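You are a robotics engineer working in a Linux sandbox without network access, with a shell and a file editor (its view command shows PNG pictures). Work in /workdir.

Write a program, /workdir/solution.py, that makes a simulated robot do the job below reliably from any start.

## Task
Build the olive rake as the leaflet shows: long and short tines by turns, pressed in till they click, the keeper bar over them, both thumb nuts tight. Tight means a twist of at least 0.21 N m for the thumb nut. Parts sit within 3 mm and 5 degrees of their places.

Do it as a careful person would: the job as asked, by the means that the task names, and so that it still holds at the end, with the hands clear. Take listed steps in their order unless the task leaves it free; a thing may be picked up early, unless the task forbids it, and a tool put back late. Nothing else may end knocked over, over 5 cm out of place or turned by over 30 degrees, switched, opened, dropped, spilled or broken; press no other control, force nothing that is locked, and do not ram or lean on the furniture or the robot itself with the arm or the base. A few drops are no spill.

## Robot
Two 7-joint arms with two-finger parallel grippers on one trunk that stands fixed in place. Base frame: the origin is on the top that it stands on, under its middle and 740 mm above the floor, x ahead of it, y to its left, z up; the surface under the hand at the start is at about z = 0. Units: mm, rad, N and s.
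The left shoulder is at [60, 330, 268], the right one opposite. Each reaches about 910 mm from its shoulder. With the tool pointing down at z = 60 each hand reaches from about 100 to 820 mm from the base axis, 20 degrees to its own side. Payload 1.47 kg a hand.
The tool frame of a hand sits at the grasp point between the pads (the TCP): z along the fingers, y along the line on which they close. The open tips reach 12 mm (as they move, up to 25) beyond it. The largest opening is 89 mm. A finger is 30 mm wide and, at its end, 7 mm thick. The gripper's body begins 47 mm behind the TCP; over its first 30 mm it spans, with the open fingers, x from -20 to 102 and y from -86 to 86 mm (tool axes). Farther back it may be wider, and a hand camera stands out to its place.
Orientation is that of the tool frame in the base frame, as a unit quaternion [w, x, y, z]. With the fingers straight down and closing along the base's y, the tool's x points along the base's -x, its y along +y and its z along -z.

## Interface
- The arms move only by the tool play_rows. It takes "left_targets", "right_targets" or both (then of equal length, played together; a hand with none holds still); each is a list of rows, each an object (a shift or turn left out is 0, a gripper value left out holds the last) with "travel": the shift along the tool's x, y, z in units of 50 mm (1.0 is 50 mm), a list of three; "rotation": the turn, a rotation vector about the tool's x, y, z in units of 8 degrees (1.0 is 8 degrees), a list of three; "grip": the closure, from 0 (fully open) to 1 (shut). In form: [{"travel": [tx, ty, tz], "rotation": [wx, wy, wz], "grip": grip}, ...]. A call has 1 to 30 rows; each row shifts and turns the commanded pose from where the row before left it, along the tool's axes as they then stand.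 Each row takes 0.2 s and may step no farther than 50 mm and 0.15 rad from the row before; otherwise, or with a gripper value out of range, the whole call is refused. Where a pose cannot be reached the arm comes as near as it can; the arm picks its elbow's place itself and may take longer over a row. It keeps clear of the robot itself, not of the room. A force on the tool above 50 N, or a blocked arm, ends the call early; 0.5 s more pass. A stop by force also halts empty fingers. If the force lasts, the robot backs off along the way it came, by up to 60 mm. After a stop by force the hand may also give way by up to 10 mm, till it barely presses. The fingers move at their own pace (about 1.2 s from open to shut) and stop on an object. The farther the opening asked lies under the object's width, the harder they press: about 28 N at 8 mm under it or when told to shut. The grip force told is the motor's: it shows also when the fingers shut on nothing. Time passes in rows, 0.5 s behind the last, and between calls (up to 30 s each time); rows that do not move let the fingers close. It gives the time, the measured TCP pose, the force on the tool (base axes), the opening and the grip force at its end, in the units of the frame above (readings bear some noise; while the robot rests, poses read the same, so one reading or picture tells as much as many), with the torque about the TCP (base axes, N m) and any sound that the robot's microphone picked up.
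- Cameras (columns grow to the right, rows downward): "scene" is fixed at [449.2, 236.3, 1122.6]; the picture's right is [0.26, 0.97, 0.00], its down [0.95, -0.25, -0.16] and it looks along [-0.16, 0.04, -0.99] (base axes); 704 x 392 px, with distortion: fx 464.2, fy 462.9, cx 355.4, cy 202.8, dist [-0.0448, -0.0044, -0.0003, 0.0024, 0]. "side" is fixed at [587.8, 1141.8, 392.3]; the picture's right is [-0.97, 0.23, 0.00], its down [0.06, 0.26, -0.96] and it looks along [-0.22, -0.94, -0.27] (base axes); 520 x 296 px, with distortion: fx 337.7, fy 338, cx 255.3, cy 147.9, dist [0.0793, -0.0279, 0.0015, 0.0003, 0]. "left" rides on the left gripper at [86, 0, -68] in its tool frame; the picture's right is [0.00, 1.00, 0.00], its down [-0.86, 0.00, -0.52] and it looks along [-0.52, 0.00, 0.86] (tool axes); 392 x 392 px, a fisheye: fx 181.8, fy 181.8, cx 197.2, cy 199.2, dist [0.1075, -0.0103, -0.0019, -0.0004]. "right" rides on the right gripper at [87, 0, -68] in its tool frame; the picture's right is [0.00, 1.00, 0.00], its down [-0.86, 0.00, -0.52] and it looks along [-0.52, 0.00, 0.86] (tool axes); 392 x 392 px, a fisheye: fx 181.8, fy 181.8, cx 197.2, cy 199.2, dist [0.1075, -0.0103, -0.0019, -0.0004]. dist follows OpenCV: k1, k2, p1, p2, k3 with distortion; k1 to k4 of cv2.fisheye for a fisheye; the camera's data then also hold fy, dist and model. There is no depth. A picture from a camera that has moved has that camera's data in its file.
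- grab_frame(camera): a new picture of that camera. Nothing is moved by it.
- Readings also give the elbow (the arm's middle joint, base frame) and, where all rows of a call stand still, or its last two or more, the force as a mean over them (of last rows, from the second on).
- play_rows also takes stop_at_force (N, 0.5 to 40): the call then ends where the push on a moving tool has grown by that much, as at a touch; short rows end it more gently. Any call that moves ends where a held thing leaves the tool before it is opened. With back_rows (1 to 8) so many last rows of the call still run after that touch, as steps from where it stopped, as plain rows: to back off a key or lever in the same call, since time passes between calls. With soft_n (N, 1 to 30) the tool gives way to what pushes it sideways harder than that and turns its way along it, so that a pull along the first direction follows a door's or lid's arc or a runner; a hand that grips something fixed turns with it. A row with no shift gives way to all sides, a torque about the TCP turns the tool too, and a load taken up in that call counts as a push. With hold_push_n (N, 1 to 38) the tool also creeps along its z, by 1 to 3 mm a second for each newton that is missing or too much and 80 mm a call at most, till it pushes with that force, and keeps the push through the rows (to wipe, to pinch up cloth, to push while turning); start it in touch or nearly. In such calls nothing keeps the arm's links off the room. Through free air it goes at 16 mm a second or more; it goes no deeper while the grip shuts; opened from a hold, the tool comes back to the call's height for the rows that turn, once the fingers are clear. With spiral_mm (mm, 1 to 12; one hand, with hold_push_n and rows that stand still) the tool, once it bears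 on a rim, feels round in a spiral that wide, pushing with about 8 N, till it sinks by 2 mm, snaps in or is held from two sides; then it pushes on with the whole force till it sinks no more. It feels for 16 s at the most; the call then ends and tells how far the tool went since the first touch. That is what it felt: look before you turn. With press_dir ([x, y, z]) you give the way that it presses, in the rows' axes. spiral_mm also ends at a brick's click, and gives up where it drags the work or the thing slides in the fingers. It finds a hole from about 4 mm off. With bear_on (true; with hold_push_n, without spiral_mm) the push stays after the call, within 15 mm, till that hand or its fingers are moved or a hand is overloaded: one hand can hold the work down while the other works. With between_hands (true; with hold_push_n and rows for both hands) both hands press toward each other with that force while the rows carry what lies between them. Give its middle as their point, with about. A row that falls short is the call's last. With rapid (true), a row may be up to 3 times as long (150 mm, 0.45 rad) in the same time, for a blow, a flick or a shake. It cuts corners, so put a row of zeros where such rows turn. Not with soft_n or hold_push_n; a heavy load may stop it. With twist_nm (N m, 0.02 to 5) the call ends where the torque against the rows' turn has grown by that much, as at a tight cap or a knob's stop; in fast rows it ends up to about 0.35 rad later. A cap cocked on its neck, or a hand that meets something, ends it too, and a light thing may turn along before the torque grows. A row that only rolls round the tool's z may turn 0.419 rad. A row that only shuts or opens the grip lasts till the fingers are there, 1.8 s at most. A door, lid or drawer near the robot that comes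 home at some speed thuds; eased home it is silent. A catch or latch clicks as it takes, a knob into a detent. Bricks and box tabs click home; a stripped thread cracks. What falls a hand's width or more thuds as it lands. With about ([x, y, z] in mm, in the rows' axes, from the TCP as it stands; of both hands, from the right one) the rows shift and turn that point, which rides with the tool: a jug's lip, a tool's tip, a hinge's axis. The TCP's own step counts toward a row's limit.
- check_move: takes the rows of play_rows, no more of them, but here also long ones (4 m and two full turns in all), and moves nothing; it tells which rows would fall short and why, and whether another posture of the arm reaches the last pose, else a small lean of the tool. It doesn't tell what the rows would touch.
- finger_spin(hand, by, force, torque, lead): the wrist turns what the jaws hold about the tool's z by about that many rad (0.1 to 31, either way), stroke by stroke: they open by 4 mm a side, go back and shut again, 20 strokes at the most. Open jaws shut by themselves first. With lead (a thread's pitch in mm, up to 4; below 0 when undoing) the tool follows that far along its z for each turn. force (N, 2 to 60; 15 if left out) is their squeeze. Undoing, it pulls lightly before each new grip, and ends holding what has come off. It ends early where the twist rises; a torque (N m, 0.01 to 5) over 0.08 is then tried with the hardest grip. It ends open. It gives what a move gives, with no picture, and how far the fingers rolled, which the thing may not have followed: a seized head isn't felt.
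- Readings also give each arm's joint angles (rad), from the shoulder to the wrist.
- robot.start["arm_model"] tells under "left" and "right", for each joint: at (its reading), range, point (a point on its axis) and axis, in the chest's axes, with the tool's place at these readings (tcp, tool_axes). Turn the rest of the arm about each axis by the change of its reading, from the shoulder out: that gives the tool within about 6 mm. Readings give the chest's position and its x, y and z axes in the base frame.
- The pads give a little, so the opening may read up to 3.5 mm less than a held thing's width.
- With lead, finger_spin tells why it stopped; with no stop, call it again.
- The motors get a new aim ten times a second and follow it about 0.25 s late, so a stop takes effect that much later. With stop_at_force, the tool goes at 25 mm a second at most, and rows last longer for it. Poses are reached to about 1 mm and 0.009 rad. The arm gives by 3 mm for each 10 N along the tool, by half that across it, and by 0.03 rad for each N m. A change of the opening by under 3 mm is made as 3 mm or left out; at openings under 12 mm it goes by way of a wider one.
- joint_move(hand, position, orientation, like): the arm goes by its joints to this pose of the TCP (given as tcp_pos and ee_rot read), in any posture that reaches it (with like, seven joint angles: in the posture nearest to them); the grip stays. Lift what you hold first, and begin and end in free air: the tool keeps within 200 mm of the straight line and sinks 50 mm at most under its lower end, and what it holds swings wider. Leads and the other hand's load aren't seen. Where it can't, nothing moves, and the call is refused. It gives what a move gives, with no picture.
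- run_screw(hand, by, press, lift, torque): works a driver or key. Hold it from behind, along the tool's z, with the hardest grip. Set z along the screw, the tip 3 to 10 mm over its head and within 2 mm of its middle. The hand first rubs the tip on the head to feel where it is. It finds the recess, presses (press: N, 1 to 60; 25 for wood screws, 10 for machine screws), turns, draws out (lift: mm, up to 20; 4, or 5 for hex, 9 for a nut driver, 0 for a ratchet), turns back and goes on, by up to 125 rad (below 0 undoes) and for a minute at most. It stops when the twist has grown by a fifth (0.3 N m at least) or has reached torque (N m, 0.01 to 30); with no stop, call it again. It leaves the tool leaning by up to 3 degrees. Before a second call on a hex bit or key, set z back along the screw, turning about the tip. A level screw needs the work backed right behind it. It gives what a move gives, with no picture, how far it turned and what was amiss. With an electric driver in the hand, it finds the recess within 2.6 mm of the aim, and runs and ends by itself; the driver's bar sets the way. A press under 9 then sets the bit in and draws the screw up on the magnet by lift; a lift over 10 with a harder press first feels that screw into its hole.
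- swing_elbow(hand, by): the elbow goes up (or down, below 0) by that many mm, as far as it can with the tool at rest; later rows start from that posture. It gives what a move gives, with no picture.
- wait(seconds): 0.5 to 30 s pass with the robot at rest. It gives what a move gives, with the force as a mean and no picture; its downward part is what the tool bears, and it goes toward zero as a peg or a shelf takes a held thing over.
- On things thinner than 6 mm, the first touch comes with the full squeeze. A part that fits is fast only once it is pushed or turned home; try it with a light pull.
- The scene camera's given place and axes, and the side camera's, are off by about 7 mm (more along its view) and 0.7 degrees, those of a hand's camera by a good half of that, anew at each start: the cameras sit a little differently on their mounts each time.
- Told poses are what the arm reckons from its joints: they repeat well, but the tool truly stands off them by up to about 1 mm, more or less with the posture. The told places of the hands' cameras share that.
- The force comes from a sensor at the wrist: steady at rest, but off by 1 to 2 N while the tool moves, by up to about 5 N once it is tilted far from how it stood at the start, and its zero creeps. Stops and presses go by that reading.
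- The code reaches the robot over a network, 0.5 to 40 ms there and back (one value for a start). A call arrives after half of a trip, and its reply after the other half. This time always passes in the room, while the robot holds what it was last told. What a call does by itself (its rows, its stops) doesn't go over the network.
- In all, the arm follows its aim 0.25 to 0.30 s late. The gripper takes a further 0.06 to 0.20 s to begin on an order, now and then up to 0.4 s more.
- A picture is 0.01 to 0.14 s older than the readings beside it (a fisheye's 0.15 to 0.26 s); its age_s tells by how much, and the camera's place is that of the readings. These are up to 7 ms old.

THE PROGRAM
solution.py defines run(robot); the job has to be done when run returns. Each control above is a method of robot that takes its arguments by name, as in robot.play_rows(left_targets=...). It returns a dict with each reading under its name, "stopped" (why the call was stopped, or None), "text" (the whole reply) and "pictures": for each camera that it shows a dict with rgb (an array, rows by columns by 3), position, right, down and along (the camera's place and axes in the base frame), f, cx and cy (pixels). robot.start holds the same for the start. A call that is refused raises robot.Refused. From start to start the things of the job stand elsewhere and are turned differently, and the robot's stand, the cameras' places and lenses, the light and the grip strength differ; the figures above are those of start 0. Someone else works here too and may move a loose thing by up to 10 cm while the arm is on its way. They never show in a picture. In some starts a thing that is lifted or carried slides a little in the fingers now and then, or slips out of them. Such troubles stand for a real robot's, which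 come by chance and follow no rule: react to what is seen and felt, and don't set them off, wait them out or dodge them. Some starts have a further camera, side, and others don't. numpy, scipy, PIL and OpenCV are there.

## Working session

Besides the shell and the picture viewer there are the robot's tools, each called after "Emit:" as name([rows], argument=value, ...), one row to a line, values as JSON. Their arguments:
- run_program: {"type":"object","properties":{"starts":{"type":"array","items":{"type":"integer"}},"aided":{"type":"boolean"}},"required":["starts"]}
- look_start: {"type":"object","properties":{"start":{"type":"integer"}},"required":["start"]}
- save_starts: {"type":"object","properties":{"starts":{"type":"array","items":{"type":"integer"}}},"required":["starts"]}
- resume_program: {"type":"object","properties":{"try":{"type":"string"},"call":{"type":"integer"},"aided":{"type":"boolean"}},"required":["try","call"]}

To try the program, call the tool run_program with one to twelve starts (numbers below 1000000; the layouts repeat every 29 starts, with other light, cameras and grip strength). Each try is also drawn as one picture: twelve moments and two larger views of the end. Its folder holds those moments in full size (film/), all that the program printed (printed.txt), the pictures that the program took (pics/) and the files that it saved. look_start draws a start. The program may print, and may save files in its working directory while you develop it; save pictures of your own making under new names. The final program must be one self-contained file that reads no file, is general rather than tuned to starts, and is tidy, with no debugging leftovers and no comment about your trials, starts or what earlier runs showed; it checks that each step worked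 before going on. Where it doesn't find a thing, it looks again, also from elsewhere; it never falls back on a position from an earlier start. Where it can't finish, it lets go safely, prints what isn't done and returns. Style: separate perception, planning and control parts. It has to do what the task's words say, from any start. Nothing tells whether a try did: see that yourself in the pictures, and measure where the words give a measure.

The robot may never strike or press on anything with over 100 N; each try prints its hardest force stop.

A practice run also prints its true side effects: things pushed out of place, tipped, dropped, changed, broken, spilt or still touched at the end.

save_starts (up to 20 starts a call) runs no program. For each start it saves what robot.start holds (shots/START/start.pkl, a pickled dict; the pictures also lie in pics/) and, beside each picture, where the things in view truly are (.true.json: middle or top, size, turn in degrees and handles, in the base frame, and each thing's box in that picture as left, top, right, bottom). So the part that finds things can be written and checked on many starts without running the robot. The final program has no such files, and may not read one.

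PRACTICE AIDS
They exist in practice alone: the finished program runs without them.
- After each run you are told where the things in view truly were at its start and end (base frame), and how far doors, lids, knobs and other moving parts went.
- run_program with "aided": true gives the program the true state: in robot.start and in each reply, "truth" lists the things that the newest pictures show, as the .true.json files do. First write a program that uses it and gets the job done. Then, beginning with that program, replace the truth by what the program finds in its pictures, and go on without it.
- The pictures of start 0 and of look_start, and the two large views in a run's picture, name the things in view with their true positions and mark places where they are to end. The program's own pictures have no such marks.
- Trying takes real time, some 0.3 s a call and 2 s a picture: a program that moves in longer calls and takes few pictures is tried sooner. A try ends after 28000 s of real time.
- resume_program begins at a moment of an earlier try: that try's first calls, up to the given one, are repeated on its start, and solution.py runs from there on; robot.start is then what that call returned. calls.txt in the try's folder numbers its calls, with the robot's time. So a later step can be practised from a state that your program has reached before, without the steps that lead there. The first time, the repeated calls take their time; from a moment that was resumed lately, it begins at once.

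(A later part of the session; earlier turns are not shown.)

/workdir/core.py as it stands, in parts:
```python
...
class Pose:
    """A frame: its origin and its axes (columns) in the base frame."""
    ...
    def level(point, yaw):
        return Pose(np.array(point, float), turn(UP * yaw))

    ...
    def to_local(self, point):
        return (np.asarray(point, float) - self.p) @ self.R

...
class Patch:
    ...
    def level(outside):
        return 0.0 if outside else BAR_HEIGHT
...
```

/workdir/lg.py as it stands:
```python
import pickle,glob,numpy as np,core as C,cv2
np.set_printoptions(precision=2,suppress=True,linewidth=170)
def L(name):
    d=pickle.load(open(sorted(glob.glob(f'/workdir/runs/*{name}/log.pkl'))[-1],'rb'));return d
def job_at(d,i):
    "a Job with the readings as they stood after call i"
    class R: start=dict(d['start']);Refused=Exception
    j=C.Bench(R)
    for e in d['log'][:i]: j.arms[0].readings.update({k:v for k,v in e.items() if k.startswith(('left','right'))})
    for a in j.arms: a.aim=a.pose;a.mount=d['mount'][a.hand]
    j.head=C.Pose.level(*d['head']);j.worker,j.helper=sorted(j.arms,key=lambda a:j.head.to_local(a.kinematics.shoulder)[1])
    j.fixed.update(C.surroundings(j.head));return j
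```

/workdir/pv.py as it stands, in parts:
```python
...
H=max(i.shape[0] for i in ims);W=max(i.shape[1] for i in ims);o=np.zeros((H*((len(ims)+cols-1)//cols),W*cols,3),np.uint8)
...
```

Emit:
run_program(starts=[9,11,12,13,14,15,16,18], aided=true)

```text
start 9: the program ran to its end; ended at 1342 s after 931 calls; force stops 0; side effects: none; picture: runs/026_start9/film.png
truly, at the start (base frame, mm): keeper bar middle [426.0, 392.0, 6.0], turned 32.0 degrees; long tine middle [661.0, 478.0, 89.0], turned -135.0 degrees; long tine middle [637.0, 454.0, 89.0], turned -135.0 degrees; long tine middle [613.0, 429.0, 89.0], turned -135.0 degrees; long tine middle [589.0, 405.0, 89.0], turned -135.0 degrees; long tine middle [565.0, 381.0, 89.0], turned -135.0 degrees; long tine middle [541.0, 357.0, 89.0], turned -135.0 degrees; short tine middle [204.0, 20.0, 69.0], turned -135.0 degrees; short tine middle [180.0, -4.0, 69.0], turned -135.0 degrees; short tine middle [156.0, -28.0, 69.0], turned -135.0 degrees; short tine middle [132.0, -52.0, 69.0], turned -135.0 degrees; short tine middle [108.0, -76.0, 69.0], turned -135.0 degrees; thumb nut middle [214.0, 284.0, 8.0], turned -115.0 degrees; thumb nut middle [147.0, 90.0, 8.0], turned -48.0 degrees; rake head middle [382.0, 184.0, 88.0], turned -135.0 degrees; leaflet middle [600.0, 131.0, 133.0], turned -130.0 degrees
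truly, at the end (base frame, mm): keeper bar middle [382.0, 185.0, 136.0], turned 45.0 degrees; long tine middle [460.0, 261.0, 177.0], turned -135.0 degrees; long tine middle [428.0, 230.0, 177.0], turned -135.0 degrees; long tine middle [397.0, 199.0, 177.0], turned -73.0 degrees; long tine middle [366.0, 168.0, 177.0], turned -135.0 degrees; long tine middle [335.0, 137.0, 177.0], turned -135.0 degrees; long tine middle [304.0, 106.0, 177.0], turned -143.0 degrees; short tine middle [444.0, 246.0, 157.0], turned -135.0 degrees; short tine middle [413.0, 215.0, 157.0], turned -135.0 degrees; short tine middle [382.0, 184.0, 157.0], turned -135.0 degrees; short tine middle [350.0, 153.0, 157.0], turned -91.0 degrees; short tine middle [319.0, 122.0, 157.0], turned -135.0 degrees; thumb nut middle [489.0, 291.0, 150.0], turned 48.0 degrees; thumb nut middle [274.0, 77.0, 150.0], turned 13.0 degrees
116 long tine 4: it slipped out of the fingers
321 short tine 4: it slipped out of the fingers
356 short tine 4: it did not come between the fingers
651 thumb nut 1: it slipped out of the fingers
795 thumb nut 2: it slipped out of the fingers
843   STOP stopped in row 5 (left hand): it sank and bears again, or is held from two sides; the comm
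927 The rake is built.
real 2008 s, cpu 96 s

start 11: the program ran to its end; ended at 3382 s after 2986 calls; force stops 2, the hardest at 72 N; side effects: rake nut on the floor; picture: runs/026_start11/film.png
truly, at the start (base frame, mm): keeper bar middle [368.0, 406.0, 6.0], turned -151.0 degrees; long tine middle [590.0, 407.0, 89.0], turned -135.0 degrees; long tine middle [566.0, 383.0, 89.0], turned -135.0 degrees; long tine middle [542.0, 359.0, 89.0], turned -135.0 degrees; long tine middle [518.0, 335.0, 89.0], turned -135.0 degrees; long tine middle [494.0, 311.0, 89.0], turned -135.0 degrees; long tine middle [470.0, 287.0, 89.0], turned -135.0 degrees; short tine middle [133.0, -51.0, 69.0], turned -135.0 degrees; short tine middle [109.0, -75.0, 69.0], turned -135.0 degrees; short tine middle [85.0, -99.0, 69.0], turned -135.0 degrees; short tine middle [61.0, -123.0, 69.0], turned -135.0 degrees; short tine middle [37.0, -147.0, 69.0], turned -135.0 degrees; thumb nut middle [225.0, 172.0, 8.0], turned -52.0 degrees; thumb nut middle [42.0, 128.0, 8.0], turned -177.0 degrees; rake head middle [311.0, 113.0, 88.0], turned -135.0 degrees; leaflet middle [544.0, 35.0, 133.0], turned -119.0 degrees
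truly, at the end (base frame, mm): keeper bar middle [310.0, 112.0, 136.0], turned 45.0 degrees; long tine middle [389.0, 191.0, 177.0], turned -135.0 degrees; long tine middle [357.0, 160.0, 177.0], turned -135.0 degrees; long tine middle [326.0, 129.0, 177.0], turned -135.0 degrees; long tine middle [295.0, 98.0, 177.0], turned -135.0 degrees; long tine middle [264.0, 67.0, 177.0], turned -55.0 degrees; long tine middle [233.0, 36.0, 177.0], turned -135.0 degrees; short tine middle [373.0, 176.0, 157.0], turned -25.0 degrees; short tine middle [342.0, 145.0, 157.0], turned -135.0 degrees; short tine middle [311.0, 113.0, 157.0], turned -135.0 degrees; short tine middle [280.0, 82.0, 157.0], turned -135.0 degrees; short tine middle [248.0, 51.0, 157.0], turned -135.0 degrees; thumb nut middle [432.0, 984.0, -732.0], turned -30.0 degrees; thumb nut middle [418.0, 221.0, 150.0], turned 101.0 degrees; leaflet middle [544.0, 35.0, 133.0], turned -119.0 degrees; rake head middle [311.0, 113.0, 88.0], turned -135.0 degrees
71 long tine 2: it slipped out of the fingers
101   STOP stopped in row 2 (left hand): the force on the tool passed its limit at 72 N (the readings
101 long tine 2: the left arm was stopped: stopped in row 2 (left hand): the force on the tool passed its limit at 72 N (the readings are from after the stop); the commanded pose is now the measured one
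135   STOP stopped in row 2 (left hand): the force on the tool passed its limit at 50 N (the readings
135 long tine 2: the left arm was stopped: stopped in row 2 (left hand): the force on the tool passed its limit at 50 N (the readings are from after the stop); the commanded pose is now the measured one
351 short tine 1: it slipped out of the fingers
554 short tine 2: it slipped out of the fingers
717 thumb nut 1: it slipped out of the fingers
726 thumb nut 1: it is not on its stud
822 thumb nut 1: there is no way to carry it to the head
1584 thumb nut 2: it is not to be seen
2979 Not done: thumb nut 2
real 4308 s, cpu 239 s

start 12: the program ran to its end; ended at 1318 s after 976 calls; force stops 0; side effects: none; picture: runs/026_start12/film.png
truly, at the start (base frame, mm): keeper bar middle [178.0, -186.0, 6.0], turned 138.0 degrees; long tine middle [88.0, 95.0, 89.0], turned -45.0 degrees; long tine middle [112.0, 71.0, 89.0], turned -45.0 degrees; long tine middle [136.0, 47.0, 89.0], turned -45.0 degrees; long tine middle [161.0, 23.0, 89.0], turned -45.0 degrees; long tine middle [185.0, -1.0, 89.0], turned -45.0 degrees; long tine middle [209.0, -25.0, 89.0], turned -45.0 degrees; short tine middle [546.0, -362.0, 69.0], turned -45.0 degrees; short tine middle [570.0, -386.0, 69.0], turned -45.0 degrees; short tine middle [594.0, -410.0, 69.0], turned -45.0 degrees; short tine middle [618.0, -434.0, 69.0], turned -45.0 degrees; short tine middle [642.0, -458.0, 69.0], turned -45.0 degrees; thumb nut middle [417.0, -454.0, 8.0], turned -107.0 degrees; thumb nut middle [463.0, -415.0, 8.0], turned 137.0 degrees; leaflet middle [476.0, -26.0, 133.0], turned -47.0 degrees; rake head middle [382.0, -184.0, 88.0], turned -45.0 degrees
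truly, at the end (base frame, mm): keeper bar middle [381.0, -185.0, 136.0], turned 135.0 degrees; long tine middle [304.0, -105.0, 177.0], turned -45.0 degrees; long tine middle [335.0, -137.0, 177.0], turned -45.0 degrees; long tine middle [366.0, -168.0, 177.0], turned -45.0 degrees; long tine middle [397.0, -199.0, 177.0], turned 141.0 degrees; long tine middle [428.0, -230.0, 177.0], turned -45.0 degrees; long tine middle [459.0, -262.0, 177.0], turned -52.0 degrees; short tine middle [319.0, -121.0, 157.0], turned -54.0 degrees; short tine middle [350.0, -152.0, 157.0], turned -45.0 degrees; short tine middle [381.0, -184.0, 157.0], turned -45.0 degrees; short tine middle [412.0, -215.0, 157.0], turned -45.0 degrees; short tine middle [443.0, -246.0, 157.0], turned 127.0 degrees; thumb nut middle [274.0, -76.0, 150.0], turned -51.0 degrees; thumb nut middle [488.0, -291.0, 150.0], turned 114.0 degrees; leaflet middle [487.0, -17.0, 133.0], turned -50.0 degrees
96 long tine 3: it slipped out of the fingers
105 long tine 3: it does not stand in its hole
406 short tine 5: it slipped out of the fingers
415 short tine 5: it does not stand in its hole
483 short tine 5: it slipped out of the fingers
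561   STOP stopped in row 4 (right hand): the arm was blocked (forearm on something outside); the com
569   STOP stopped in row 7 (right hand): the arm was blocked (forearm on something outside); the com
573   STOP stopped in row 8 (right hand): the arm was blocked (forearm on something outside); the com
588   STOP stopped in row 9 (right hand): the arm was blocked (forearm on something outside); the com
699 thumb nut 1: it slipped out of the fingers
754   STOP stopped in row 5 (right hand): it sank and bears again, or is held from two sides; the com
973 The rake is built.
real 1983 s, cpu 70 s

start 13: the program ran to its end; ended at 1519 s after 1092 calls; force stops 0; side effects: none; picture: runs/026_start13/film.png
truly, at the start (base frame, mm): keeper bar middle [172.0, -170.0, 6.0], turned 122.0 degrees; long tine middle [88.0, 95.0, 89.0], turned -45.0 degrees; long tine middle [112.0, 71.0, 89.0], turned -45.0 degrees; long tine middle [136.0, 47.0, 89.0], turned -45.0 degrees; long tine middle [161.0, 23.0, 89.0], turned -45.0 degrees; long tine middle [185.0, -1.0, 89.0], turned -45.0 degrees; long tine middle [209.0, -25.0, 89.0], turned -45.0 degrees; short tine middle [546.0, -362.0, 69.0], turned -45.0 degrees; short tine middle [570.0, -386.0, 69.0], turned -45.0 degrees; short tine middle [594.0, -410.0, 69.0], turned -45.0 degrees; short tine middle [618.0, -434.0, 69.0], turned -45.0 degrees; short tine middle [642.0, -458.0, 69.0], turned -45.0 degrees; thumb nut middle [475.0, -487.0, 8.0], turned 124.0 degrees; thumb nut middle [580.0, -517.0, 8.0], turned 85.0 degrees; rake head middle [382.0, -184.0, 88.0], turned -45.0 degrees; leaflet middle [603.0, 24.0, 133.0], turned -52.0 degrees
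truly, at the end (base frame, mm): keeper bar middle [383.0, -184.0, 136.0], turned 135.0 degrees; long tine middle [305.0, -106.0, 177.0], turned -45.0 degrees; long tine middle [336.0, -137.0, 177.0], turned -45.0 degrees; long tine middle [367.0, -168.0, 177.0], turned -45.0 degrees; long tine middle [398.0, -200.0, 177.0], turned -45.0 degrees; long tine middle [429.0, -231.0, 177.0], turned -44.0 degrees; long tine middle [460.0, -262.0, 177.0], turned 150.0 degrees; short tine middle [320.0, -122.0, 157.0], turned -45.0 degrees; short tine middle [351.0, -153.0, 157.0], turned -45.0 degrees; short tine middle [382.0, -184.0, 157.0], turned 104.0 degrees; short tine middle [414.0, -215.0, 157.0], turned -45.0 degrees; short tine middle [445.0, -246.0, 157.0], turned 13.0 degrees; thumb nut middle [275.0, -76.0, 150.0], turned 28.0 degrees; thumb nut middle [490.0, -291.0, 150.0], turned -165.0 degrees; leaflet middle [603.0, 24.0, 133.0], turned -52.0 degrees
49 long tine 1: it slipped out of the fingers
324 short tine 3: it slipped out of the fingers
331 short tine 3: it does not stand in its hole
371 short tine 3: it slipped out of the fingers
528 short tine 4: it slipped out of the fingers
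560 short tine 5: it slipped out of the fingers
687 thumb nut 1: it slipped out of the fingers
834 thumb nut 1: it binds before it is down on the bar
939 thumb nut 2: it slipped out of the fingers
1084 The rake is built.
real 2346 s, cpu 106 s

start 14: the program ran to its end; ended at 3808 s after 2730 calls; force stops 0; side effects: none; picture: runs/026_start14/film.png
truly, at the start (base frame, mm): keeper bar middle [413.0, 529.0, 6.0], turned 0.0 degrees; long tine middle [661.0, 478.0, 89.0], turned -135.0 degrees; long tine middle [637.0, 454.0, 89.0], turned -135.0 degrees; long tine middle [613.0, 429.0, 89.0], turned -135.0 degrees; long tine middle [589.0, 405.0, 89.0], turned -135.0 degrees; long tine middle [565.0, 381.0, 89.0], turned -135.0 degrees; long tine middle [541.0, 357.0, 89.0], turned -135.0 degrees; short tine middle [204.0, 20.0, 69.0], turned -135.0 degrees; short tine middle [180.0, -4.0, 69.0], turned -135.0 degrees; short tine middle [156.0, -28.0, 69.0], turned -135.0 degrees; short tine middle [132.0, -52.0, 69.0], turned -135.0 degrees; short tine middle [108.0, -76.0, 69.0], turned -135.0 degrees; thumb nut middle [93.0, 109.0, 8.0], turned -27.0 degrees; thumb nut middle [50.0, 69.0, 8.0], turned 153.0 degrees; rake head middle [382.0, 184.0, 88.0], turned -135.0 degrees; leaflet middle [648.0, 93.0, 133.0], turned -130.0 degrees
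truly, at the end (base frame, mm): keeper bar middle [381.0, 184.0, 136.0], turned 45.0 degrees; long tine middle [459.0, 261.0, 177.0], turned -18.0 degrees; long tine middle [428.0, 230.0, 177.0], turned 5.0 degrees; long tine middle [397.0, 199.0, 177.0], turned -136.0 degrees; long tine middle [366.0, 168.0, 177.0], turned -72.0 degrees; long tine middle [335.0, 137.0, 177.0], turned -139.0 degrees; long tine middle [303.0, 106.0, 177.0], turned 156.0 degrees; short tine middle [444.0, 246.0, 157.0], turned -135.0 degrees; short tine middle [413.0, 215.0, 157.0], turned 54.0 degrees; short tine middle [381.0, 184.0, 157.0], turned -40.0 degrees; short tine middle [350.0, 153.0, 157.0], turned 170.0 degrees; short tine middle [319.0, 122.0, 157.0], turned -136.0 degrees; thumb nut middle [489.0, 291.0, 150.0], turned -134.0 degrees; thumb nut middle [274.0, 76.0, 150.0], turned -4.0 degrees
48 long tine 1: it slipped out of the fingers
286 long tine 2: it slipped out of the fingers
359 long tine 3: it slipped out of the fingers
386 long tine 3: the left arm fell short of its aim
493 long tine 5: it slipped out of the fingers
699 long tine 6: it slipped out of the fingers
706 long tine 6: it does not stand in its hole
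861 short tine 2: it slipped out of the fingers
870 short tine 2: it does not stand in its hole
961 short tine 2: it slipped out of the fingers
1002 short tine 3: it slipped out of the fingers
1384 short tine 4: it slipped out of the fingers
1391 short tine 4: it does not stand in its hole
1435 short tine 4: it slipped out of the fingers
1659 keeper bar: it slipped out of the fingers
1732 thumb nut 1: there is no room to put it down
1928 thumb nut 1: it slipped out of the fingers
2327 thumb nut 2: it slipped out of the fingers
2712 The rake is built.
real 4591 s, cpu 392 s

start 15: the program ran to its end; ended at 2419 s after 1993 calls; force stops 13, the hardest at 433 N; side effects: none; picture: runs/026_start15/film.png
truly, at the start (base frame, mm): keeper bar middle [395.0, 529.0, 6.0], turned 75.0 degrees; long tine middle [661.0, 477.0, 89.0], turned -135.0 degrees; long tine middle [637.0, 453.0, 89.0], turned -135.0 degrees; long tine middle [613.0, 429.0, 89.0], turned -135.0 degrees; long tine middle [589.0, 405.0, 89.0], turned -135.0 degrees; long tine middle [565.0, 381.0, 89.0], turned -135.0 degrees; long tine middle [541.0, 357.0, 89.0], turned -135.0 degrees; short tine middle [204.0, 20.0, 69.0], turned -135.0 degrees; short tine middle [180.0, -4.0, 69.0], turned -135.0 degrees; short tine middle [156.0, -28.0, 69.0], turned -135.0 degrees; short tine middle [132.0, -52.0, 69.0], turned -135.0 degrees; short tine middle [107.0, -76.0, 69.0], turned -135.0 degrees; thumb nut middle [204.0, 226.0, 8.0], turned 105.0 degrees; thumb nut middle [124.0, 136.0, 8.0], turned -25.0 degrees; rake head middle [382.0, 184.0, 88.0], turned -135.0 degrees; leaflet middle [577.0, -33.0, 133.0], turned -132.0 degrees
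truly, at the end (base frame, mm): keeper bar middle [395.0, 529.0, 6.0], turned 75.0 degrees; long tine middle [460.0, 262.0, 177.0], turned -135.0 degrees; long tine middle [429.0, 231.0, 177.0], turned -135.0 degrees; long tine middle [398.0, 200.0, 177.0], turned -135.0 degrees; long tine middle [367.0, 168.0, 177.0], turned -136.0 degrees; long tine middle [350.0, 154.0, 176.0], turned 108.0 degrees; long tine middle [305.0, 106.0, 177.0], turned -135.0 degrees; short tine middle [315.0, 188.0, 5.0], turned -49.0 degrees; short tine middle [414.0, 215.0, 157.0], turned -135.0 degrees; short tine middle [382.0, 184.0, 157.0], turned -135.0 degrees; short tine middle [227.0, 218.0, 5.0], turned 117.0 degrees; short tine middle [320.0, 122.0, 157.0], turned -135.0 degrees; thumb nut middle [204.0, 226.0, 8.0], turned 105.0 degrees; thumb nut middle [124.0, 136.0, 8.0], turned -25.0 degrees; leaflet middle [577.0, -33.0, 133.0], turned -132.0 degrees
tool passed its limit at 433 N (the readings are from after the stop); the commanded pose is now the measured one
243   STOP stopped in row 6 (left hand): the force on the tool passed its limit at 123 N (the reading
243 long tine 2: the left arm was stopped: stopped in row 6 (left hand): the force on the tool passed its limit at 123 N (the readings are from after the stop); the commanded pose is now the measured one
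271 long tine 2: the left arm fell short of its aim
414 short tine 1: it slipped out of the fingers
440   STOP stopped in row 9 (left hand): the force on the tool passed its limit at 84 N (the readings
440 short tine 1: the left arm was stopped: stopped in row 9 (left hand): the force on the tool passed its limit at 84 N (the readings are from after the stop); the commanded pose is now the measured one
474 short tine 1: it did not come between the fingers
502   STOP stopped in row 9 (left hand): the force on the tool passed its limit at 50 N (the readings
502 short tine 1: the left arm was stopped: stopped in row 9 (left hand): the force on the tool passed its limit at 50 N (the readings are from after the stop); the commanded pose is now the measured one
535 short tine 1: it did not come between the fingers
594   STOP stopped in row 27 (left hand): the force on the tool passed its limit at 205 N (the readin
594 short tine 1: the left arm was stopped: stopped in row 27 (left hand): the force on the tool passed its limit at 205 N (the readings are from after the stop); the commanded pose is now the measured one
630   STOP stopped in row 1 (left hand): the force on the tool passed its limit at 212 N (the reading
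630 short tine 1: the left arm was stopped: stopped in row 1 (left hand): the force on the tool passed its limit at 212 N (the readings are from after the stop); the commanded pose is now the measured one
692 short tine 4: it slipped out of the fingers
698 short tine 4: it does not stand in its hole
792   STOP stopped in row 7 (left hand): the force on the tool passed its limit at 92 N (the readings
793   STOP stopped in row 2 (left hand): the force on the tool passed its limit at 50 N (the readings
808 short tine 4: it does not click
934   STOP stopped in row 2 (left hand): the force on the tool passed its limit at 50 N (the readings
949 short tine 4: it does not click
1043 long tine 2: it did not come between the fingers
1093 long tine 2: no hand can get at it
1198 long tine 2: it did not come between the fingers
real 3012 s, cpu 351 s

start 16: the program ran to its end; ended at 2207 s after 1623 calls; force stops 0; side effects: none; picture: runs/026_start16/film.png
truly, at the start (base frame, mm): keeper bar middle [304.0, 441.0, 6.0], turned 78.0 degrees; long tine middle [661.0, 477.0, 89.0], turned -135.0 degrees; long tine middle [637.0, 453.0, 89.0], turned -135.0 degrees; long tine middle [613.0, 429.0, 89.0], turned -135.0 degrees; long tine middle [589.0, 405.0, 89.0], turned -135.0 degrees; long tine middle [565.0, 381.0, 89.0], turned -135.0 degrees; long tine middle [541.0, 357.0, 89.0], turned -135.0 degrees; short tine middle [204.0, 20.0, 69.0], turned -135.0 degrees; short tine middle [180.0, -4.0, 69.0], turned -135.0 degrees; short tine middle [156.0, -28.0, 69.0], turned -135.0 degrees; short tine middle [132.0, -52.0, 69.0], turned -135.0 degrees; short tine middle [107.0, -76.0, 69.0], turned -135.0 degrees; thumb nut middle [102.0,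 17.0, 8.0], turned 68.0 degrees; thumb nut middle [63.0, 123.0, 8.0], turned -43.0 degrees; rake head middle [382.0, 184.0, 88.0], turned -135.0 degrees; leaflet middle [554.0, -28.0, 133.0], turned -150.0 degrees
truly, at the end (base frame, mm): keeper bar middle [382.0, 182.0, 136.0], turned -135.0 degrees; long tine middle [460.0, 261.0, 177.0], turned -135.0 degrees; long tine middle [428.0, 230.0, 177.0], turned 57.0 degrees; long tine middle [397.0, 199.0, 177.0], turned -60.0 degrees; long tine middle [366.0, 168.0, 177.0], turned -135.0 degrees; long tine middle [335.0, 137.0, 177.0], turned -135.0 degrees; long tine middle [304.0, 106.0, 177.0], turned -136.0 degrees; short tine middle [444.0, 245.0, 157.0], turned -136.0 degrees; short tine middle [413.0, 214.0, 157.0], turned -135.0 degrees; short tine middle [382.0, 183.0, 157.0], turned -135.0 degrees; short tine middle [351.0, 152.0, 157.0], turned -135.0 degrees; short tine middle [319.0, 121.0, 157.0], turned -142.0 degrees; thumb nut middle [274.0, 76.0, 150.0], turned 175.0 degrees; thumb nut middle [489.0, 291.0, 150.0], turned 88.0 degrees; leaflet middle [554.0, -28.0, 133.0], turned -150.0 degrees
42 finding the head and the racks: the racks can't be told apart
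163 long tine 4: it slipped out of the fingers
169 long tine 4: it does not stand in its hole
276 long tine 5: it slipped out of the fingers
627 short tine 5: it slipped out of the fingers
727 keeper bar: it slipped out of the fingers
815 thumb nut 1: it slipped out of the fingers
1284 thumb nut 2: it can't be taken from above
1323 thumb nut 2: it slipped out of the fingers
1528   STOP stopped in row 5 (left hand): it sank and bears again, or is held from two sides; the comm
1614 The rake is built.
real 2907 s, cpu 167 s

start 18: the program ran to its end; ended at 984 s after 764 calls; force stops 14, the hardest at 866 N; side effects: none; picture: runs/026_start18/film.png
truly, at the start (base frame, mm): keeper bar middle [402.0, 430.0, 6.0], turned -126.0 degrees; long tine middle [661.0, 478.0, 89.0], turned -135.0 degrees; long tine middle [637.0, 454.0, 89.0], turned -135.0 degrees; long tine middle [613.0, 429.0, 89.0], turned -135.0 degrees; long tine middle [589.0, 405.0, 89.0], turned -135.0 degrees; long tine middle [565.0, 381.0, 89.0], turned -135.0 degrees; long tine middle [541.0, 357.0, 89.0], turned -135.0 degrees; short tine middle [204.0, 20.0, 69.0], turned -135.0 degrees; short tine middle [180.0, -4.0, 69.0], turned -135.0 degrees; short tine middle [156.0, -28.0, 69.0], turned -135.0 degrees; short tine middle [132.0, -52.0, 69.0], turned -135.0 degrees; short tine middle [108.0, -76.0, 69.0], turned -135.0 degrees; thumb nut middle [82.0, 235.0, 8.0], turned -157.0 degrees; thumb nut middle [69.0, 114.0, 8.0], turned 12.0 degrees; rake head middle [382.0, 184.0, 88.0], turned -135.0 degrees; leaflet middle [500.0, 18.0, 133.0], turned -139.0 degrees
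truly, at the end (base frame, mm): keeper bar middle [402.0, 430.0, 6.0], turned -126.0 degrees; long tine middle [460.0, 262.0, 177.0], turned -135.0 degrees; long tine middle [429.0, 231.0, 177.0], turned -135.0 degrees; long tine middle [398.0, 199.0, 177.0], turned -137.0 degrees; long tine middle [367.0, 168.0, 177.0], turned -135.0 degrees; long tine middle [336.0, 137.0, 177.0], turned -135.0 degrees; long tine middle [305.0, 106.0, 177.0], turned -135.0 degrees; short tine middle [348.0, 253.0, 6.0], turned -10.0 degrees; short tine middle [413.0, 215.0, 157.0], turned -136.0 degrees; short tine middle [382.0, 184.0, 157.0], turned -135.0 degrees; short tine middle [351.0, 153.0, 157.0], turned -135.0 degrees; short tine middle [320.0, 122.0, 157.0], turned -135.0 degrees; thumb nut middle [82.0, 235.0, 8.0], turned -157.0 degrees; thumb nut middle [69.0, 114.0, 8.0], turned 12.0 degrees; leaflet middle [500.0, 18.0, 133.0], turned -139.0 degrees
orce on the tool passed its limit at 50 N (the readings
543 short tine 1: the left arm was stopped: stopped in row 2 (left hand): the force on the tool passed its limit at 50 N (the readings are from after the stop); the commanded pose is now the measured one
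571   STOP stopped in row 27 (left hand): the force on the tool passed its limit at 467 N (the readin
571 short tine 1: the left arm was stopped: stopped in row 27 (left hand): the force on the tool passed its limit at 467 N (the readings are from after the stop); the commanded pose is now the measured one
601   STOP stopped in row 27 (left hand): the force on the tool passed its limit at 866 N (the readin
601 short tine 1: the left arm was stopped: stopped in row 27 (left hand): the force on the tool passed its limit at 866 N (the readings are from after the stop); the commanded pose is now the measured one
635   STOP stopped in row 1 (left hand): the force on the tool passed its limit at 55 N (the readings
635 short tine 1: the left arm was stopped: stopped in row 1 (left hand): the force on the tool passed its limit at 55 N (the readings are from after the stop); the commanded pose is now the measured one
663   STOP stopped in row 26 (left hand): the force on the tool passed its limit at 206 N (the readin
663 short tine 1: the left arm was stopped: stopped in row 26 (left hand): the force on the tool passed its limit at 206 N (the readings are from after the stop); the commanded pose is now the measured one
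694   STOP stopped in row 27 (left hand): the force on the tool passed its limit at 247 N (the readin
694 short tine 1: the left arm was stopped: stopped in row 27 (left hand): the force on the tool passed its limit at 247 N (the readings are from after the stop); the commanded pose is now the measured one
725   STOP stopped in row 27 (left hand): the force on the tool passed its limit at 217 N (the readin
725 short tine 1: the left arm was stopped: stopped in row 27 (left hand): the force on the tool passed its limit at 217 N (the readings are from after the stop); the commanded pose is now the measured one
757   STOP stopped in row 1 (left hand): the force on the tool passed its limit at 83 N (the readings
757 short tine 1: the left arm was stopped: stopped in row 1 (left hand): the force on the tool passed its limit at 83 N (the readings are from after the stop); the commanded pose is now the measured one
764 Not done: short tine 1, keeper bar, thumb nut 1, thumb nut 2
real 1315 s, cpu 180 s
```

```bash
cd /workdir; python lv.py 026_start11 66 140; python - <<'P'
from lg import *
for s in (11,15,18,12):
    d=L(f'026_start{s}');H=C.Pose.level(*d['head']);h=job_at(d,1).worker.hand
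    for i,e in enumerate(d['log']):
        st=e.get('stopped') or ''
        if 'passed its limit' in st or 'blocked' in st:
            P=job_at(d,i+1).worker.pose
            print(s,i+1,e['step'],[x for x in e['stack'] if x not in('play','follow','go','<genexpr>','call','carry_out','run','attempt')][:6],H.to_local(P.p).round(),(H.R.T@P.R[:,2]).round(2),(H.R.T@P.R[:,0]).round(2),st[11:18],st[-130:-90] if 0 else '')
P
```

```text
67 shut/grasp 1  -269.1 -10.5 160.2 w 6.3  
68 set_from/<module> 5  -268.9 -11.0 193.7 w 6.3  
70 go_far/carry 26  -105.6 -75.8 193.3 w 0.0 S 
71 open/go_far 1  -105.6 -75.8 193.2 w 14.1  
   > print long tine 2: it slipped out of the fingers
73 go_far/look_at left 200.0  -105.2 -74.9 193.0 w 14.1  
74 go_far/look_at 3  -93.2 -76.5 319.9 w 14.1  
78 go_far/look_at 3  -61.5 -67.3 232.0 w 14.1  
82 go_far/look_at 4  -102.8 -190.5 201.1 w 14.1  
83 go_far/look_at left 200.0  -102.9 -190.1 201.4 w 14.1  
87 go_far/look_at 4  -32.5 -140.3 200.3 w 14.1  
88 go_far/look_at left 200.0  -33.0 -140.1 199.8 w 14.1  
89 go_far/look_at 4  56.3 -124.2 197.9 w 14.1  
90 go_far/look_at left 200.0  55.9 -123.9 198.4 w 14.1  
91 go_far/look_at 1  79.3 -126.7 197.3 w 14.1  
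95 go_far/look_at 14  -185.5 -75.7 201.9 w 14.1  
   > fit_fallen_tine (array([-124.8,  -75. ,    7.7]), array([ 0.99,  0.13, -0.03]))
98 open/approach 1  -184.8 -75.7 201.8 w 21.8  
100 go_far/approach 14  -99.1 -83.1 73.0 w 21.8  
101 move/pick 2  -95.1 -79.7 61.4 w 21.8 S 
   > print   STOP stopped in row 2 (left hand): the force on the tool passed its limit at 72 N (the readings
   > print long tine 2: the left arm was stopped: stopped in row 2 (left hand): the force on the tool passed its limit at 72 N (the readings are from after the stop); the commanded pose is now the measured one
102 draw_back/free_hand 2  -102.8 -84.0 79.3 w 21.8  
104 go_far/look_at 6  -115.6 -83.4 319.2 w 21.8  
108 go_far/look_at 3  -39.8 -66.4 232.5 w 21.8  
112 go_far/look_at 4  24.7 -179.0 201.4 w 21.8  
113 go_far/look_at left 200.0  24.9 -178.9 201.5 w 21.8  
117 go_far/look_at left 200.0  24.9 -178.9 201.6 w 21.8  
118 go_far/look_at 9  -10.8 -137.1 214.3 w 21.8  
119 go_far/look_at left 200.0  -10.7 -137.1 214.3 w 21.8  
120 go_far/look_at 4  -26.7 -118.4 220.1 w 21.8  
121 go_far/look_at left 200.0  -26.4 -118.7 219.7 w 21.8  
122 go_far/look_at 6  -49.8 -91.2 228.2 w 21.8  
123 go_far/look_at left 200.0  -49.8 -91.3 228.0 w 21.8  
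124 go_far/look_at 3  -62.0 -77.0 232.2 w 21.8  
125 go_far/look_at left 200.0  -62.1 -77.2 232.3 w 21.8  
129 go_far/look_at left 200.0  -62.1 -77.2 232.2 w 21.8  
130 go_far/look_at 14  -106.8 -32.1 223.1 w 21.8  
   > fit_fallen_tine (array([-124.3,  -75.9,    7.7]), array([ 0.99,  0.13, -0.03]))
134 go_far/approach 15  -99.8 -84.5 71.8 w 21.8  
135 move/pick 2  -94.5 -81.1 59.2 w 21.8 S 
   > print   STOP stopped in row 2 (left hand): the force on the tool passed its limit at 50 N (the readings
   > print long tine 2: the left arm was stopped: stopped in row 2 (left hand): the force on the tool passed its limit at 50 N (the readings are from after the stop); the commanded pose is now the measured one
136 draw_back/free_hand 2  -102.2 -85.7 77.2 w 21.8  
138 go_far/look_at 6  -114.7 -84.2 319.9 w 21.8  
11 101 long tine 2 ['move', 'pick', 'take_fallen', '<module>', '_run_code', '_run_module_as_main'] [-95. -80.  61.] [ 0.37  0.24 -0.9 ] [-0.92 -0.03 -0.38] row 2 ( 
11 135 long tine 2 ['move', 'pick', 'take_fallen', '<module>', '_run_code', '_run_module_as_main'] [-94. -81.  59.] [ 0.37  0.23 -0.9 ] [-0.92 -0.03 -0.38] row 2 ( 
15 213 long tine 2 ['go_far', 'take_route', 'travel', 'approach', 'take_fallen', '<module>'] [ 52. -73.  81.] [-0.18 -0.01 -0.98] [-0.98  0.    0.18] row 6 ( 
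15 243 long tine 2 ['go_far', 'take_route', 'travel', 'approach', 'take_fallen', '<module>'] [ 53. -72.  81.] [-0.17 -0.   -0.98] [-0.98  0.    0.17] row 6 ( 
15 440 short tine 1 ['go_far', 'take_route', 'travel', 'approach', 'take_fallen', '<module>'] [ 23. -77.  80.] [-0.35  0.01 -0.94] [-0.94  0.03  0.35] row 9 ( 
15 502 short tine 1 ['go_far', 'take_route', 'travel', 'approach', 'take_fallen', '<module>'] [ 22. -78.  78.] [-0.34  0.01 -0.94] [-0.94  0.03  0.34] row 9 ( 
15 594 short tine 1 ['go_far', 'take_route', 'travel', 'approach', 'take_fallen', '<module>'] [ 34. -71.  85.] [-0.38 -0.01 -0.92] [ 0.92  0.01 -0.38] row 27  
15 630 short tine 1 ['go_far', 'take_route', 'travel', 'approach', 'take_fallen', '<module>'] [ 31. -73.  84.] [-0.36  0.01 -0.93] [-0.93  0.01  0.36] row 1 ( 
15 792 short tine 4 ['shift', 'feel_down', 'press_on_top', 'press_home', 'set_from', '<module>'] [ 44.   1. 277.] [ 0.  0. -1.] [1. 0. 0.] row 7 ( 
15 793 short tine 4 ['shift', 'push_till_click', 'press_on_top', 'press_home', 'set_from', '<module>'] [ 44.   1. 277.] [-0.    0.01 -1.  ] [ 1.  0. -0.] row 2 ( 
15 934 short tine 4 ['shift', 'push_till_click', 'press_on_top', 'press_home', 'set_from', '<module>'] [ 43.   1. 278.] [-0.01  0.   -1.  ] [-1.   -0.    0.01] row 2 ( 
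15 1857 short tine 4 ['shift', 'push_till_click', 'press_on_top', 'press_home', 'set_from', '<module>'] [ 44.   1. 276.] [-0.01 -0.   -1.  ] [-1.   -0.    0.01] row 2 ( 
15 1861 short tine 4 ['shift', 'push_till_click', 'press_on_top', 'press_home', 'set_from', '<module>'] [ 44.   3. 277.] [-0.02  0.   -1.  ] [-1.   -0.    0.02] row 1 ( 
15 1969 short tine 4 ['shift', 'push_till_click', 'press_on_top', 'press_home', 'set_from', '<module>'] [ 43.   2. 277.] [-0.02  0.   -1.  ] [-1.    0.    0.02] row 1 ( 
15 1972 short tine 4 ['shift', 'push_till_click', 'press_on_top', 'press_home', 'set_from', '<module>'] [ 43.   3. 276.] [-0.02  0.01 -1.  ] [-1.    0.    0.02] row 1 ( 
18 218 short tine 1 ['go_far', 'take_route', 'travel', 'approach', 'take_fallen', '<module>'] [  6. -74.  83.] [-0.38  0.04 -0.93] [ 0.92 -0.07 -0.38] row 4 ( 
18 251 short tine 1 ['go_far', 'take_route', 'travel', 'approach', 'take_fallen', '<module>'] [  4. -75.  81.] [-0.36  0.04 -0.93] [-0.93  0.11  0.36] row 1 ( 
18 279 short tine 1 ['go_far', 'take_route', 'travel', 'approach', 'take_fallen', '<module>'] [  7. -74.  83.] [-0.38  0.04 -0.92] [ 0.92 -0.08 -0.38] row 26  
18 313 short tine 1 ['go_far', 'take_route', 'travel', 'approach', 'take_fallen', '<module>'] [  6. -73.  84.] [-0.38  0.04 -0.93] [ 0.92 -0.08 -0.38] row 27  
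18 348 short tine 1 ['go_far', 'take_route', 'travel', 'approach', 'take_fallen', '<module>'] [  5. -75.  80.] [-0.35  0.05 -0.93] [-0.93  0.1   0.36] row 1 ( 
18 414 short tine 1 ['go_far', 'take_route', 'travel', 'approach', 'take_fallen', '<module>'] [  8. -76.  82.] [-0.37  0.02 -0.93] [ 0.92 -0.09 -0.38] row 26  
18 543 short tine 1 ['move', 'pick', 'take_fallen', '<module>', '_run_code', '_run_module_as_main'] [  3. -76.  56.] [-0.38  0.05 -0.92] [-0.92  0.09  0.38] row 2 ( 
18 571 short tine 1 ['go_far', 'take_route', 'travel', 'approach', 'take_fallen', '<module>'] [  6. -74.  84.] [-0.38  0.02 -0.92] [ 0.92 -0.07 -0.39] row 27  
18 601 short tine 1 ['go_far', 'take_route', 'travel', 'approach', 'take_fallen', '<module>'] [  7. -74.  84.] [-0.37  0.03 -0.93] [ 0.92 -0.08 -0.38] row 27  
18 635 short tine 1 ['go_far', 'take_route', 'travel', 'approach', 'take_fallen', '<module>'] [  6. -74.  82.] [-0.36  0.04 -0.93] [-0.92  0.12  0.36] row 1 ( 
18 663 short tine 1 ['go_far', 'take_route', 'travel', 'approach', 'take_fallen', '<module>'] [  7. -74.  82.] [-0.37  0.03 -0.93] [ 0.92 -0.07 -0.38] row 26  
18 694 short tine 1 ['go_far', 'take_route', 'travel', 'approach', 'take_fallen', '<module>'] [  7. -74.  84.] [-0.38  0.03 -0.92] [ 0.92 -0.08 -0.38] row 27  
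18 725 short tine 1 ['go_far', 'take_route', 'travel', 'approach', 'take_fallen', '<module>'] [  8. -71.  85.] [-0.38  0.04 -0.93] [ 0.92 -0.08 -0.38] row 27  
18 757 short tine 1 ['go_far', 'take_route', 'travel', 'approach', 'take_fallen', '<module>'] [  5. -75.  82.] [-0.36  0.03 -0.93] [-0.93  0.12  0.36] row 1 ( 
12 561 short tine 5 ['shift', 'feel_down', 'feel_in', 'stand_up', '<module>', '_run_code'] [-386.   11.  134.] [-0.66 -0.65 -0.36] [ 0.25  0.26 -0.93] row 4 ( 
12 569 short tine 5 ['shift', 'feel_down', 'feel_in', 'stand_up', '<module>', '_run_code'] [-390.    7.  135.] [-0.66 -0.65 -0.38] [ 0.26  0.27 -0.93] row 7 ( 
12 573 short tine 5 ['shift', 'feel_down', 'feel_in', 'stand_up', '<module>', '_run_code'] [-392.    9.  133.] [-0.66 -0.64 -0.4 ] [ 0.27  0.29 -0.92] row 8 ( 
12 588 short tine 5 ['shift', 'feel_down', 'feel_in', 'stand_up', '<module>', '_run_code'] [-388.   10.  115.] [-0.65 -0.63 -0.42] [ 0.28  0.31 -0.91] row 9 ( 
```

```bash
cd /workdir; python - <<'P'
from lg import *
for s in (11,15,18):
    d=L(f'026_start{s}');H=C.Pose.level(*d['head']);h=job_at(d,1).worker.hand
    for i,e in enumerate(d['log']):
        st=e.get('stopped') or ''
        if 'passed its limit' in st and i<800:
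            P=job_at(d,i+1).worker.pose
            F=np.array(e[h+'_wrist_force']);M=np.array(e[h+'_moment'])
            Ft,Mt=F@P.R,M@P.R
            r0=np.cross(Ft,Mt)/max(Ft@Ft,1e-6)*1000
            print(s,i+1,H.to_local(P.p).round(),'F tool',Ft.round(1),'r0',r0.round(),'q',np.round(e[h+'_joint angles'],2))
    if s==18: print(d['log'][217]['text'])
P
cat pv.py; ls runs/026_start18 runs/026_start18/film
```

```text
11 101 [-95. -80.  61.] F tool [0.2 1.8 0.1] r0 [   5.    8. -142.] q [ 0.36 -0.25 -0.29  2.87  0.64  0.67  0.4 ]
11 135 [-94. -81.  59.] F tool [0.4 1.4 0.2] r0 [   4.   17. -143.] q [ 0.24 -0.23 -0.16  2.87  0.68  0.68  0.38]
15 213 [ 52. -73.  81.] F tool [ 0.4 -0.1 -0.7] r0 [-47.  -3. -22.] q [ 0.1  -0.53  0.64  2.96  0.22  0.62  1.27]
15 243 [ 53. -72.  81.] F tool [-0.1 -0.1 -1.1] r0 [-52.  33.   0.] q [ 0.2  -0.5   0.51  2.96  0.11  0.61  1.35]
15 440 [ 23. -77.  80.] F tool [ 0.2 -0.4 -0.7] r0 [-23.  70. -41.] q [ 0.43 -0.45  0.18  2.98 -0.51  0.58  1.77]
15 502 [ 22. -78.  78.] F tool [-0.2 -0.8 -0.4] r0 [-37.  37. -62.] q [ 0.26 -0.47  0.39  2.99 -0.34  0.54  1.65]
15 594 [ 34. -71.  85.] F tool [-0.3  2.5 -3.8] r0 [-10. -72. -47.] q [ 1.07 -0.44 -0.42  2.91 -0.85  0.8  -1.02]
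15 630 [ 31. -73.  84.] F tool [ 1.1 -3.9 -5.7] r0 [-16.  65. -47.] q [ 0.17 -0.51  0.56  2.98 -0.2   0.56  1.61]
15 792 [ 44.   1. 277.] F tool [ 0.1  0.6 -0.6] r0 [ 12. -85. -77.] q [ 0.44 -0.47  0.1   2.34  0.04  1.26 -1.85]
15 793 [ 44.   1. 277.] F tool [-0.1  0.6 -0.7] r0 [ 41. -78. -71.] q [ 0.44 -0.48  0.1   2.35  0.04  1.26 -1.85]
18 218 [  6. -74.  83.] F tool [ 1.   5.3 -2.3] r0 [  8. -26. -56.] q [ 0.56 -0.43 -0.05  2.97 -0.74  0.58 -1.31]
18 251 [  4. -75.  81.] F tool [-0.2  0.1 -0.1] r0 [  39.  -41. -156.] q [ 0.09 -0.49  0.5   3.01 -0.26  0.46  1.44]
18 279 [  7. -74.  83.] F tool [-0.1  4.8 -1. ] r0 [  1. -10. -50.] q [ 0.52 -0.44 -0.01  2.97 -0.72  0.58 -1.32]
18 313 [  6. -73.  84.] F tool [-0.6  3.6 -2.5] r0 [ -3. -44. -63.] q [ 0.66 -0.43 -0.16  2.96 -0.8   0.61 -1.26]
18 348 [  5. -75.  80.] F tool [-0.  -0.1 -0. ] r0 [ 137.   -7. -162.] q [ 0.07 -0.5   0.53  3.01 -0.23  0.44  1.43]
18 414 [  8. -76.  82.] F tool [0.2 1.  0.3] r0 [ 13.  24. -78.] q [ 0.62 -0.43 -0.11  2.96 -0.76  0.62 -1.3 ]
18 543 [  3. -76.  56.] F tool [-0.5 -1.5 -0.7] r0 [ 16.  30. -79.] q [ 0.16 -0.34  0.33  3.   -0.72  0.38  1.83]
18 571 [  6. -74.  84.] F tool [0.4 0.  0.3] r0 [ 102.   78. -139.] q [ 0.55 -0.43 -0.02  2.96 -0.71  0.61 -1.31]
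18 601 [  7. -74.  84.] F tool [ 0.6  2.5 -0.6] r0 [ 16. -14. -43.] q [ 0.52 -0.43  0.01  2.97 -0.69  0.58 -1.35]
18 635 [  6. -74.  82.] F tool [-0.1 -0.   0.6] r0 [-105.  -17.  -16.] q [ 0.08 -0.5   0.53  3.01 -0.24  0.46  1.44]
18 663 [  7. -74.  82.] F tool [-0.7  5.4 -0.3] r0 [ -4.  -3. -51.] q [ 0.62 -0.43 -0.11  2.96 -0.77  0.6  -1.28]
18 694 [  7. -74.  84.] F tool [ 1.5  6.5 -2. ] r0 [  9. -21. -61.] q [ 0.53 -0.43 -0.01  2.96 -0.71  0.59 -1.32]
18 725 [  8. -71.  85.] F tool [-0.4 -0.2  0.3] r0 [ 17. -33.  -7.] q [ 0.54 -0.43 -0.02  2.96 -0.72  0.59 -1.32]
18 757 [  5. -75.  82.] F tool [ 0.1 -0.1  0.7] r0 [-11. -35.  -4.] q [ 0.22 -0.46  0.33  2.99 -0.43  0.5   1.55]
clock: 280.6
left_tcp_pos: [326.0, 231.9, 82.9]
left_ee_rot: [0.182, -0.337, 0.921, 0.063]
left_wrist_force: [-4.8, 2.9, 1.7]
left_moment: [-0.17, -0.25, -0.21]
left_width: 21.2
left_gripper_force: 0.1
left_joint angles: [0.557, -0.433, -0.049, 2.969, -0.735, 0.585, -1.311]
left_elbow: [-2.9, 372.0, 555.8]
right_tcp_pos: [445.0, -135.8, 427.9]
right_ee_rot: [-0.096, 0.969, 0.225, -0.02]
right_wrist_force: [-0.4, -0.3, -0.1]
right_moment: [0.03, -0.08, -0.01]
right_width: 88.8
right_gripper_force: 0.0
right_joint angles: [-1.827, 0.173, 2.297, 1.597, 0.066, 1.649, 0.026]
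right_elbow: [93.9, -356.1, 562.8]
left joints allow a turn about the tool's z of: [1.92, -4.538]
chest position: [-0.1, 0.0, 268.0]
chest axes: [[1.0, 0.0, 0.0], [0.0, 1.0, 0.0], [0.0, 0.0, 1.0]]
stops so far: 1, the hardest at 256 N
stopped in row 4 (left hand): the force on the tool passed its limit at 256 N (the readings are from after the stop); the commanded pose is now the measured one
from lg import *
import sys
# pv.py run scale cols calls... : pictures of those calls
d=L(sys.argv[1]);sc=float(sys.argv[2]);cols=int(sys.argv[3]);ims=[]
for c in sys.argv[4:]:
    crop=None
    if ':' in c: c,q=c.split(':');crop=list(map(int,q.split(',')))
    im=list(d['log'][int(c)-1]['pictures'].values())[0]['rgb'][:,:,::-1]
    if crop: im=im[crop[1]:crop[3],crop[0]:crop[2]]
    im=cv2.resize(np.ascontiguousarray(im),None,fx=sc,fy=sc,interpolation=cv2.INTER_CUBIC);cv2.putText(im,c,(3,14),0,.5,(0,255,255),1);ims.append(im)
H=max(i.shape[0] for i in ims);W=max(i.shape[1] for i in ims);o=np.zeros((H*((len(ims)+cols-1)//cols),W*cols,3),np.uint8)
for k,i in enumerate(ims): o[k//cols*H:k//cols*H+i.shape[0],k%cols*W:k%cols*W+i.shape[1]]=i
cv2.imwrite('v/out.png',o)
runs/026_start18:
calls.txt
film
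film.png
log.pkl
pics
printed.txt
solution.py

runs/026_start18/film:
00_0s.png
01_40s.png
02_75s.png
03_121s.png
04_168s.png
05_238s.png
06_304s.png
07_425s.png
08_584s.png
09_722s.png
10_852s.png
11_984s.png
```

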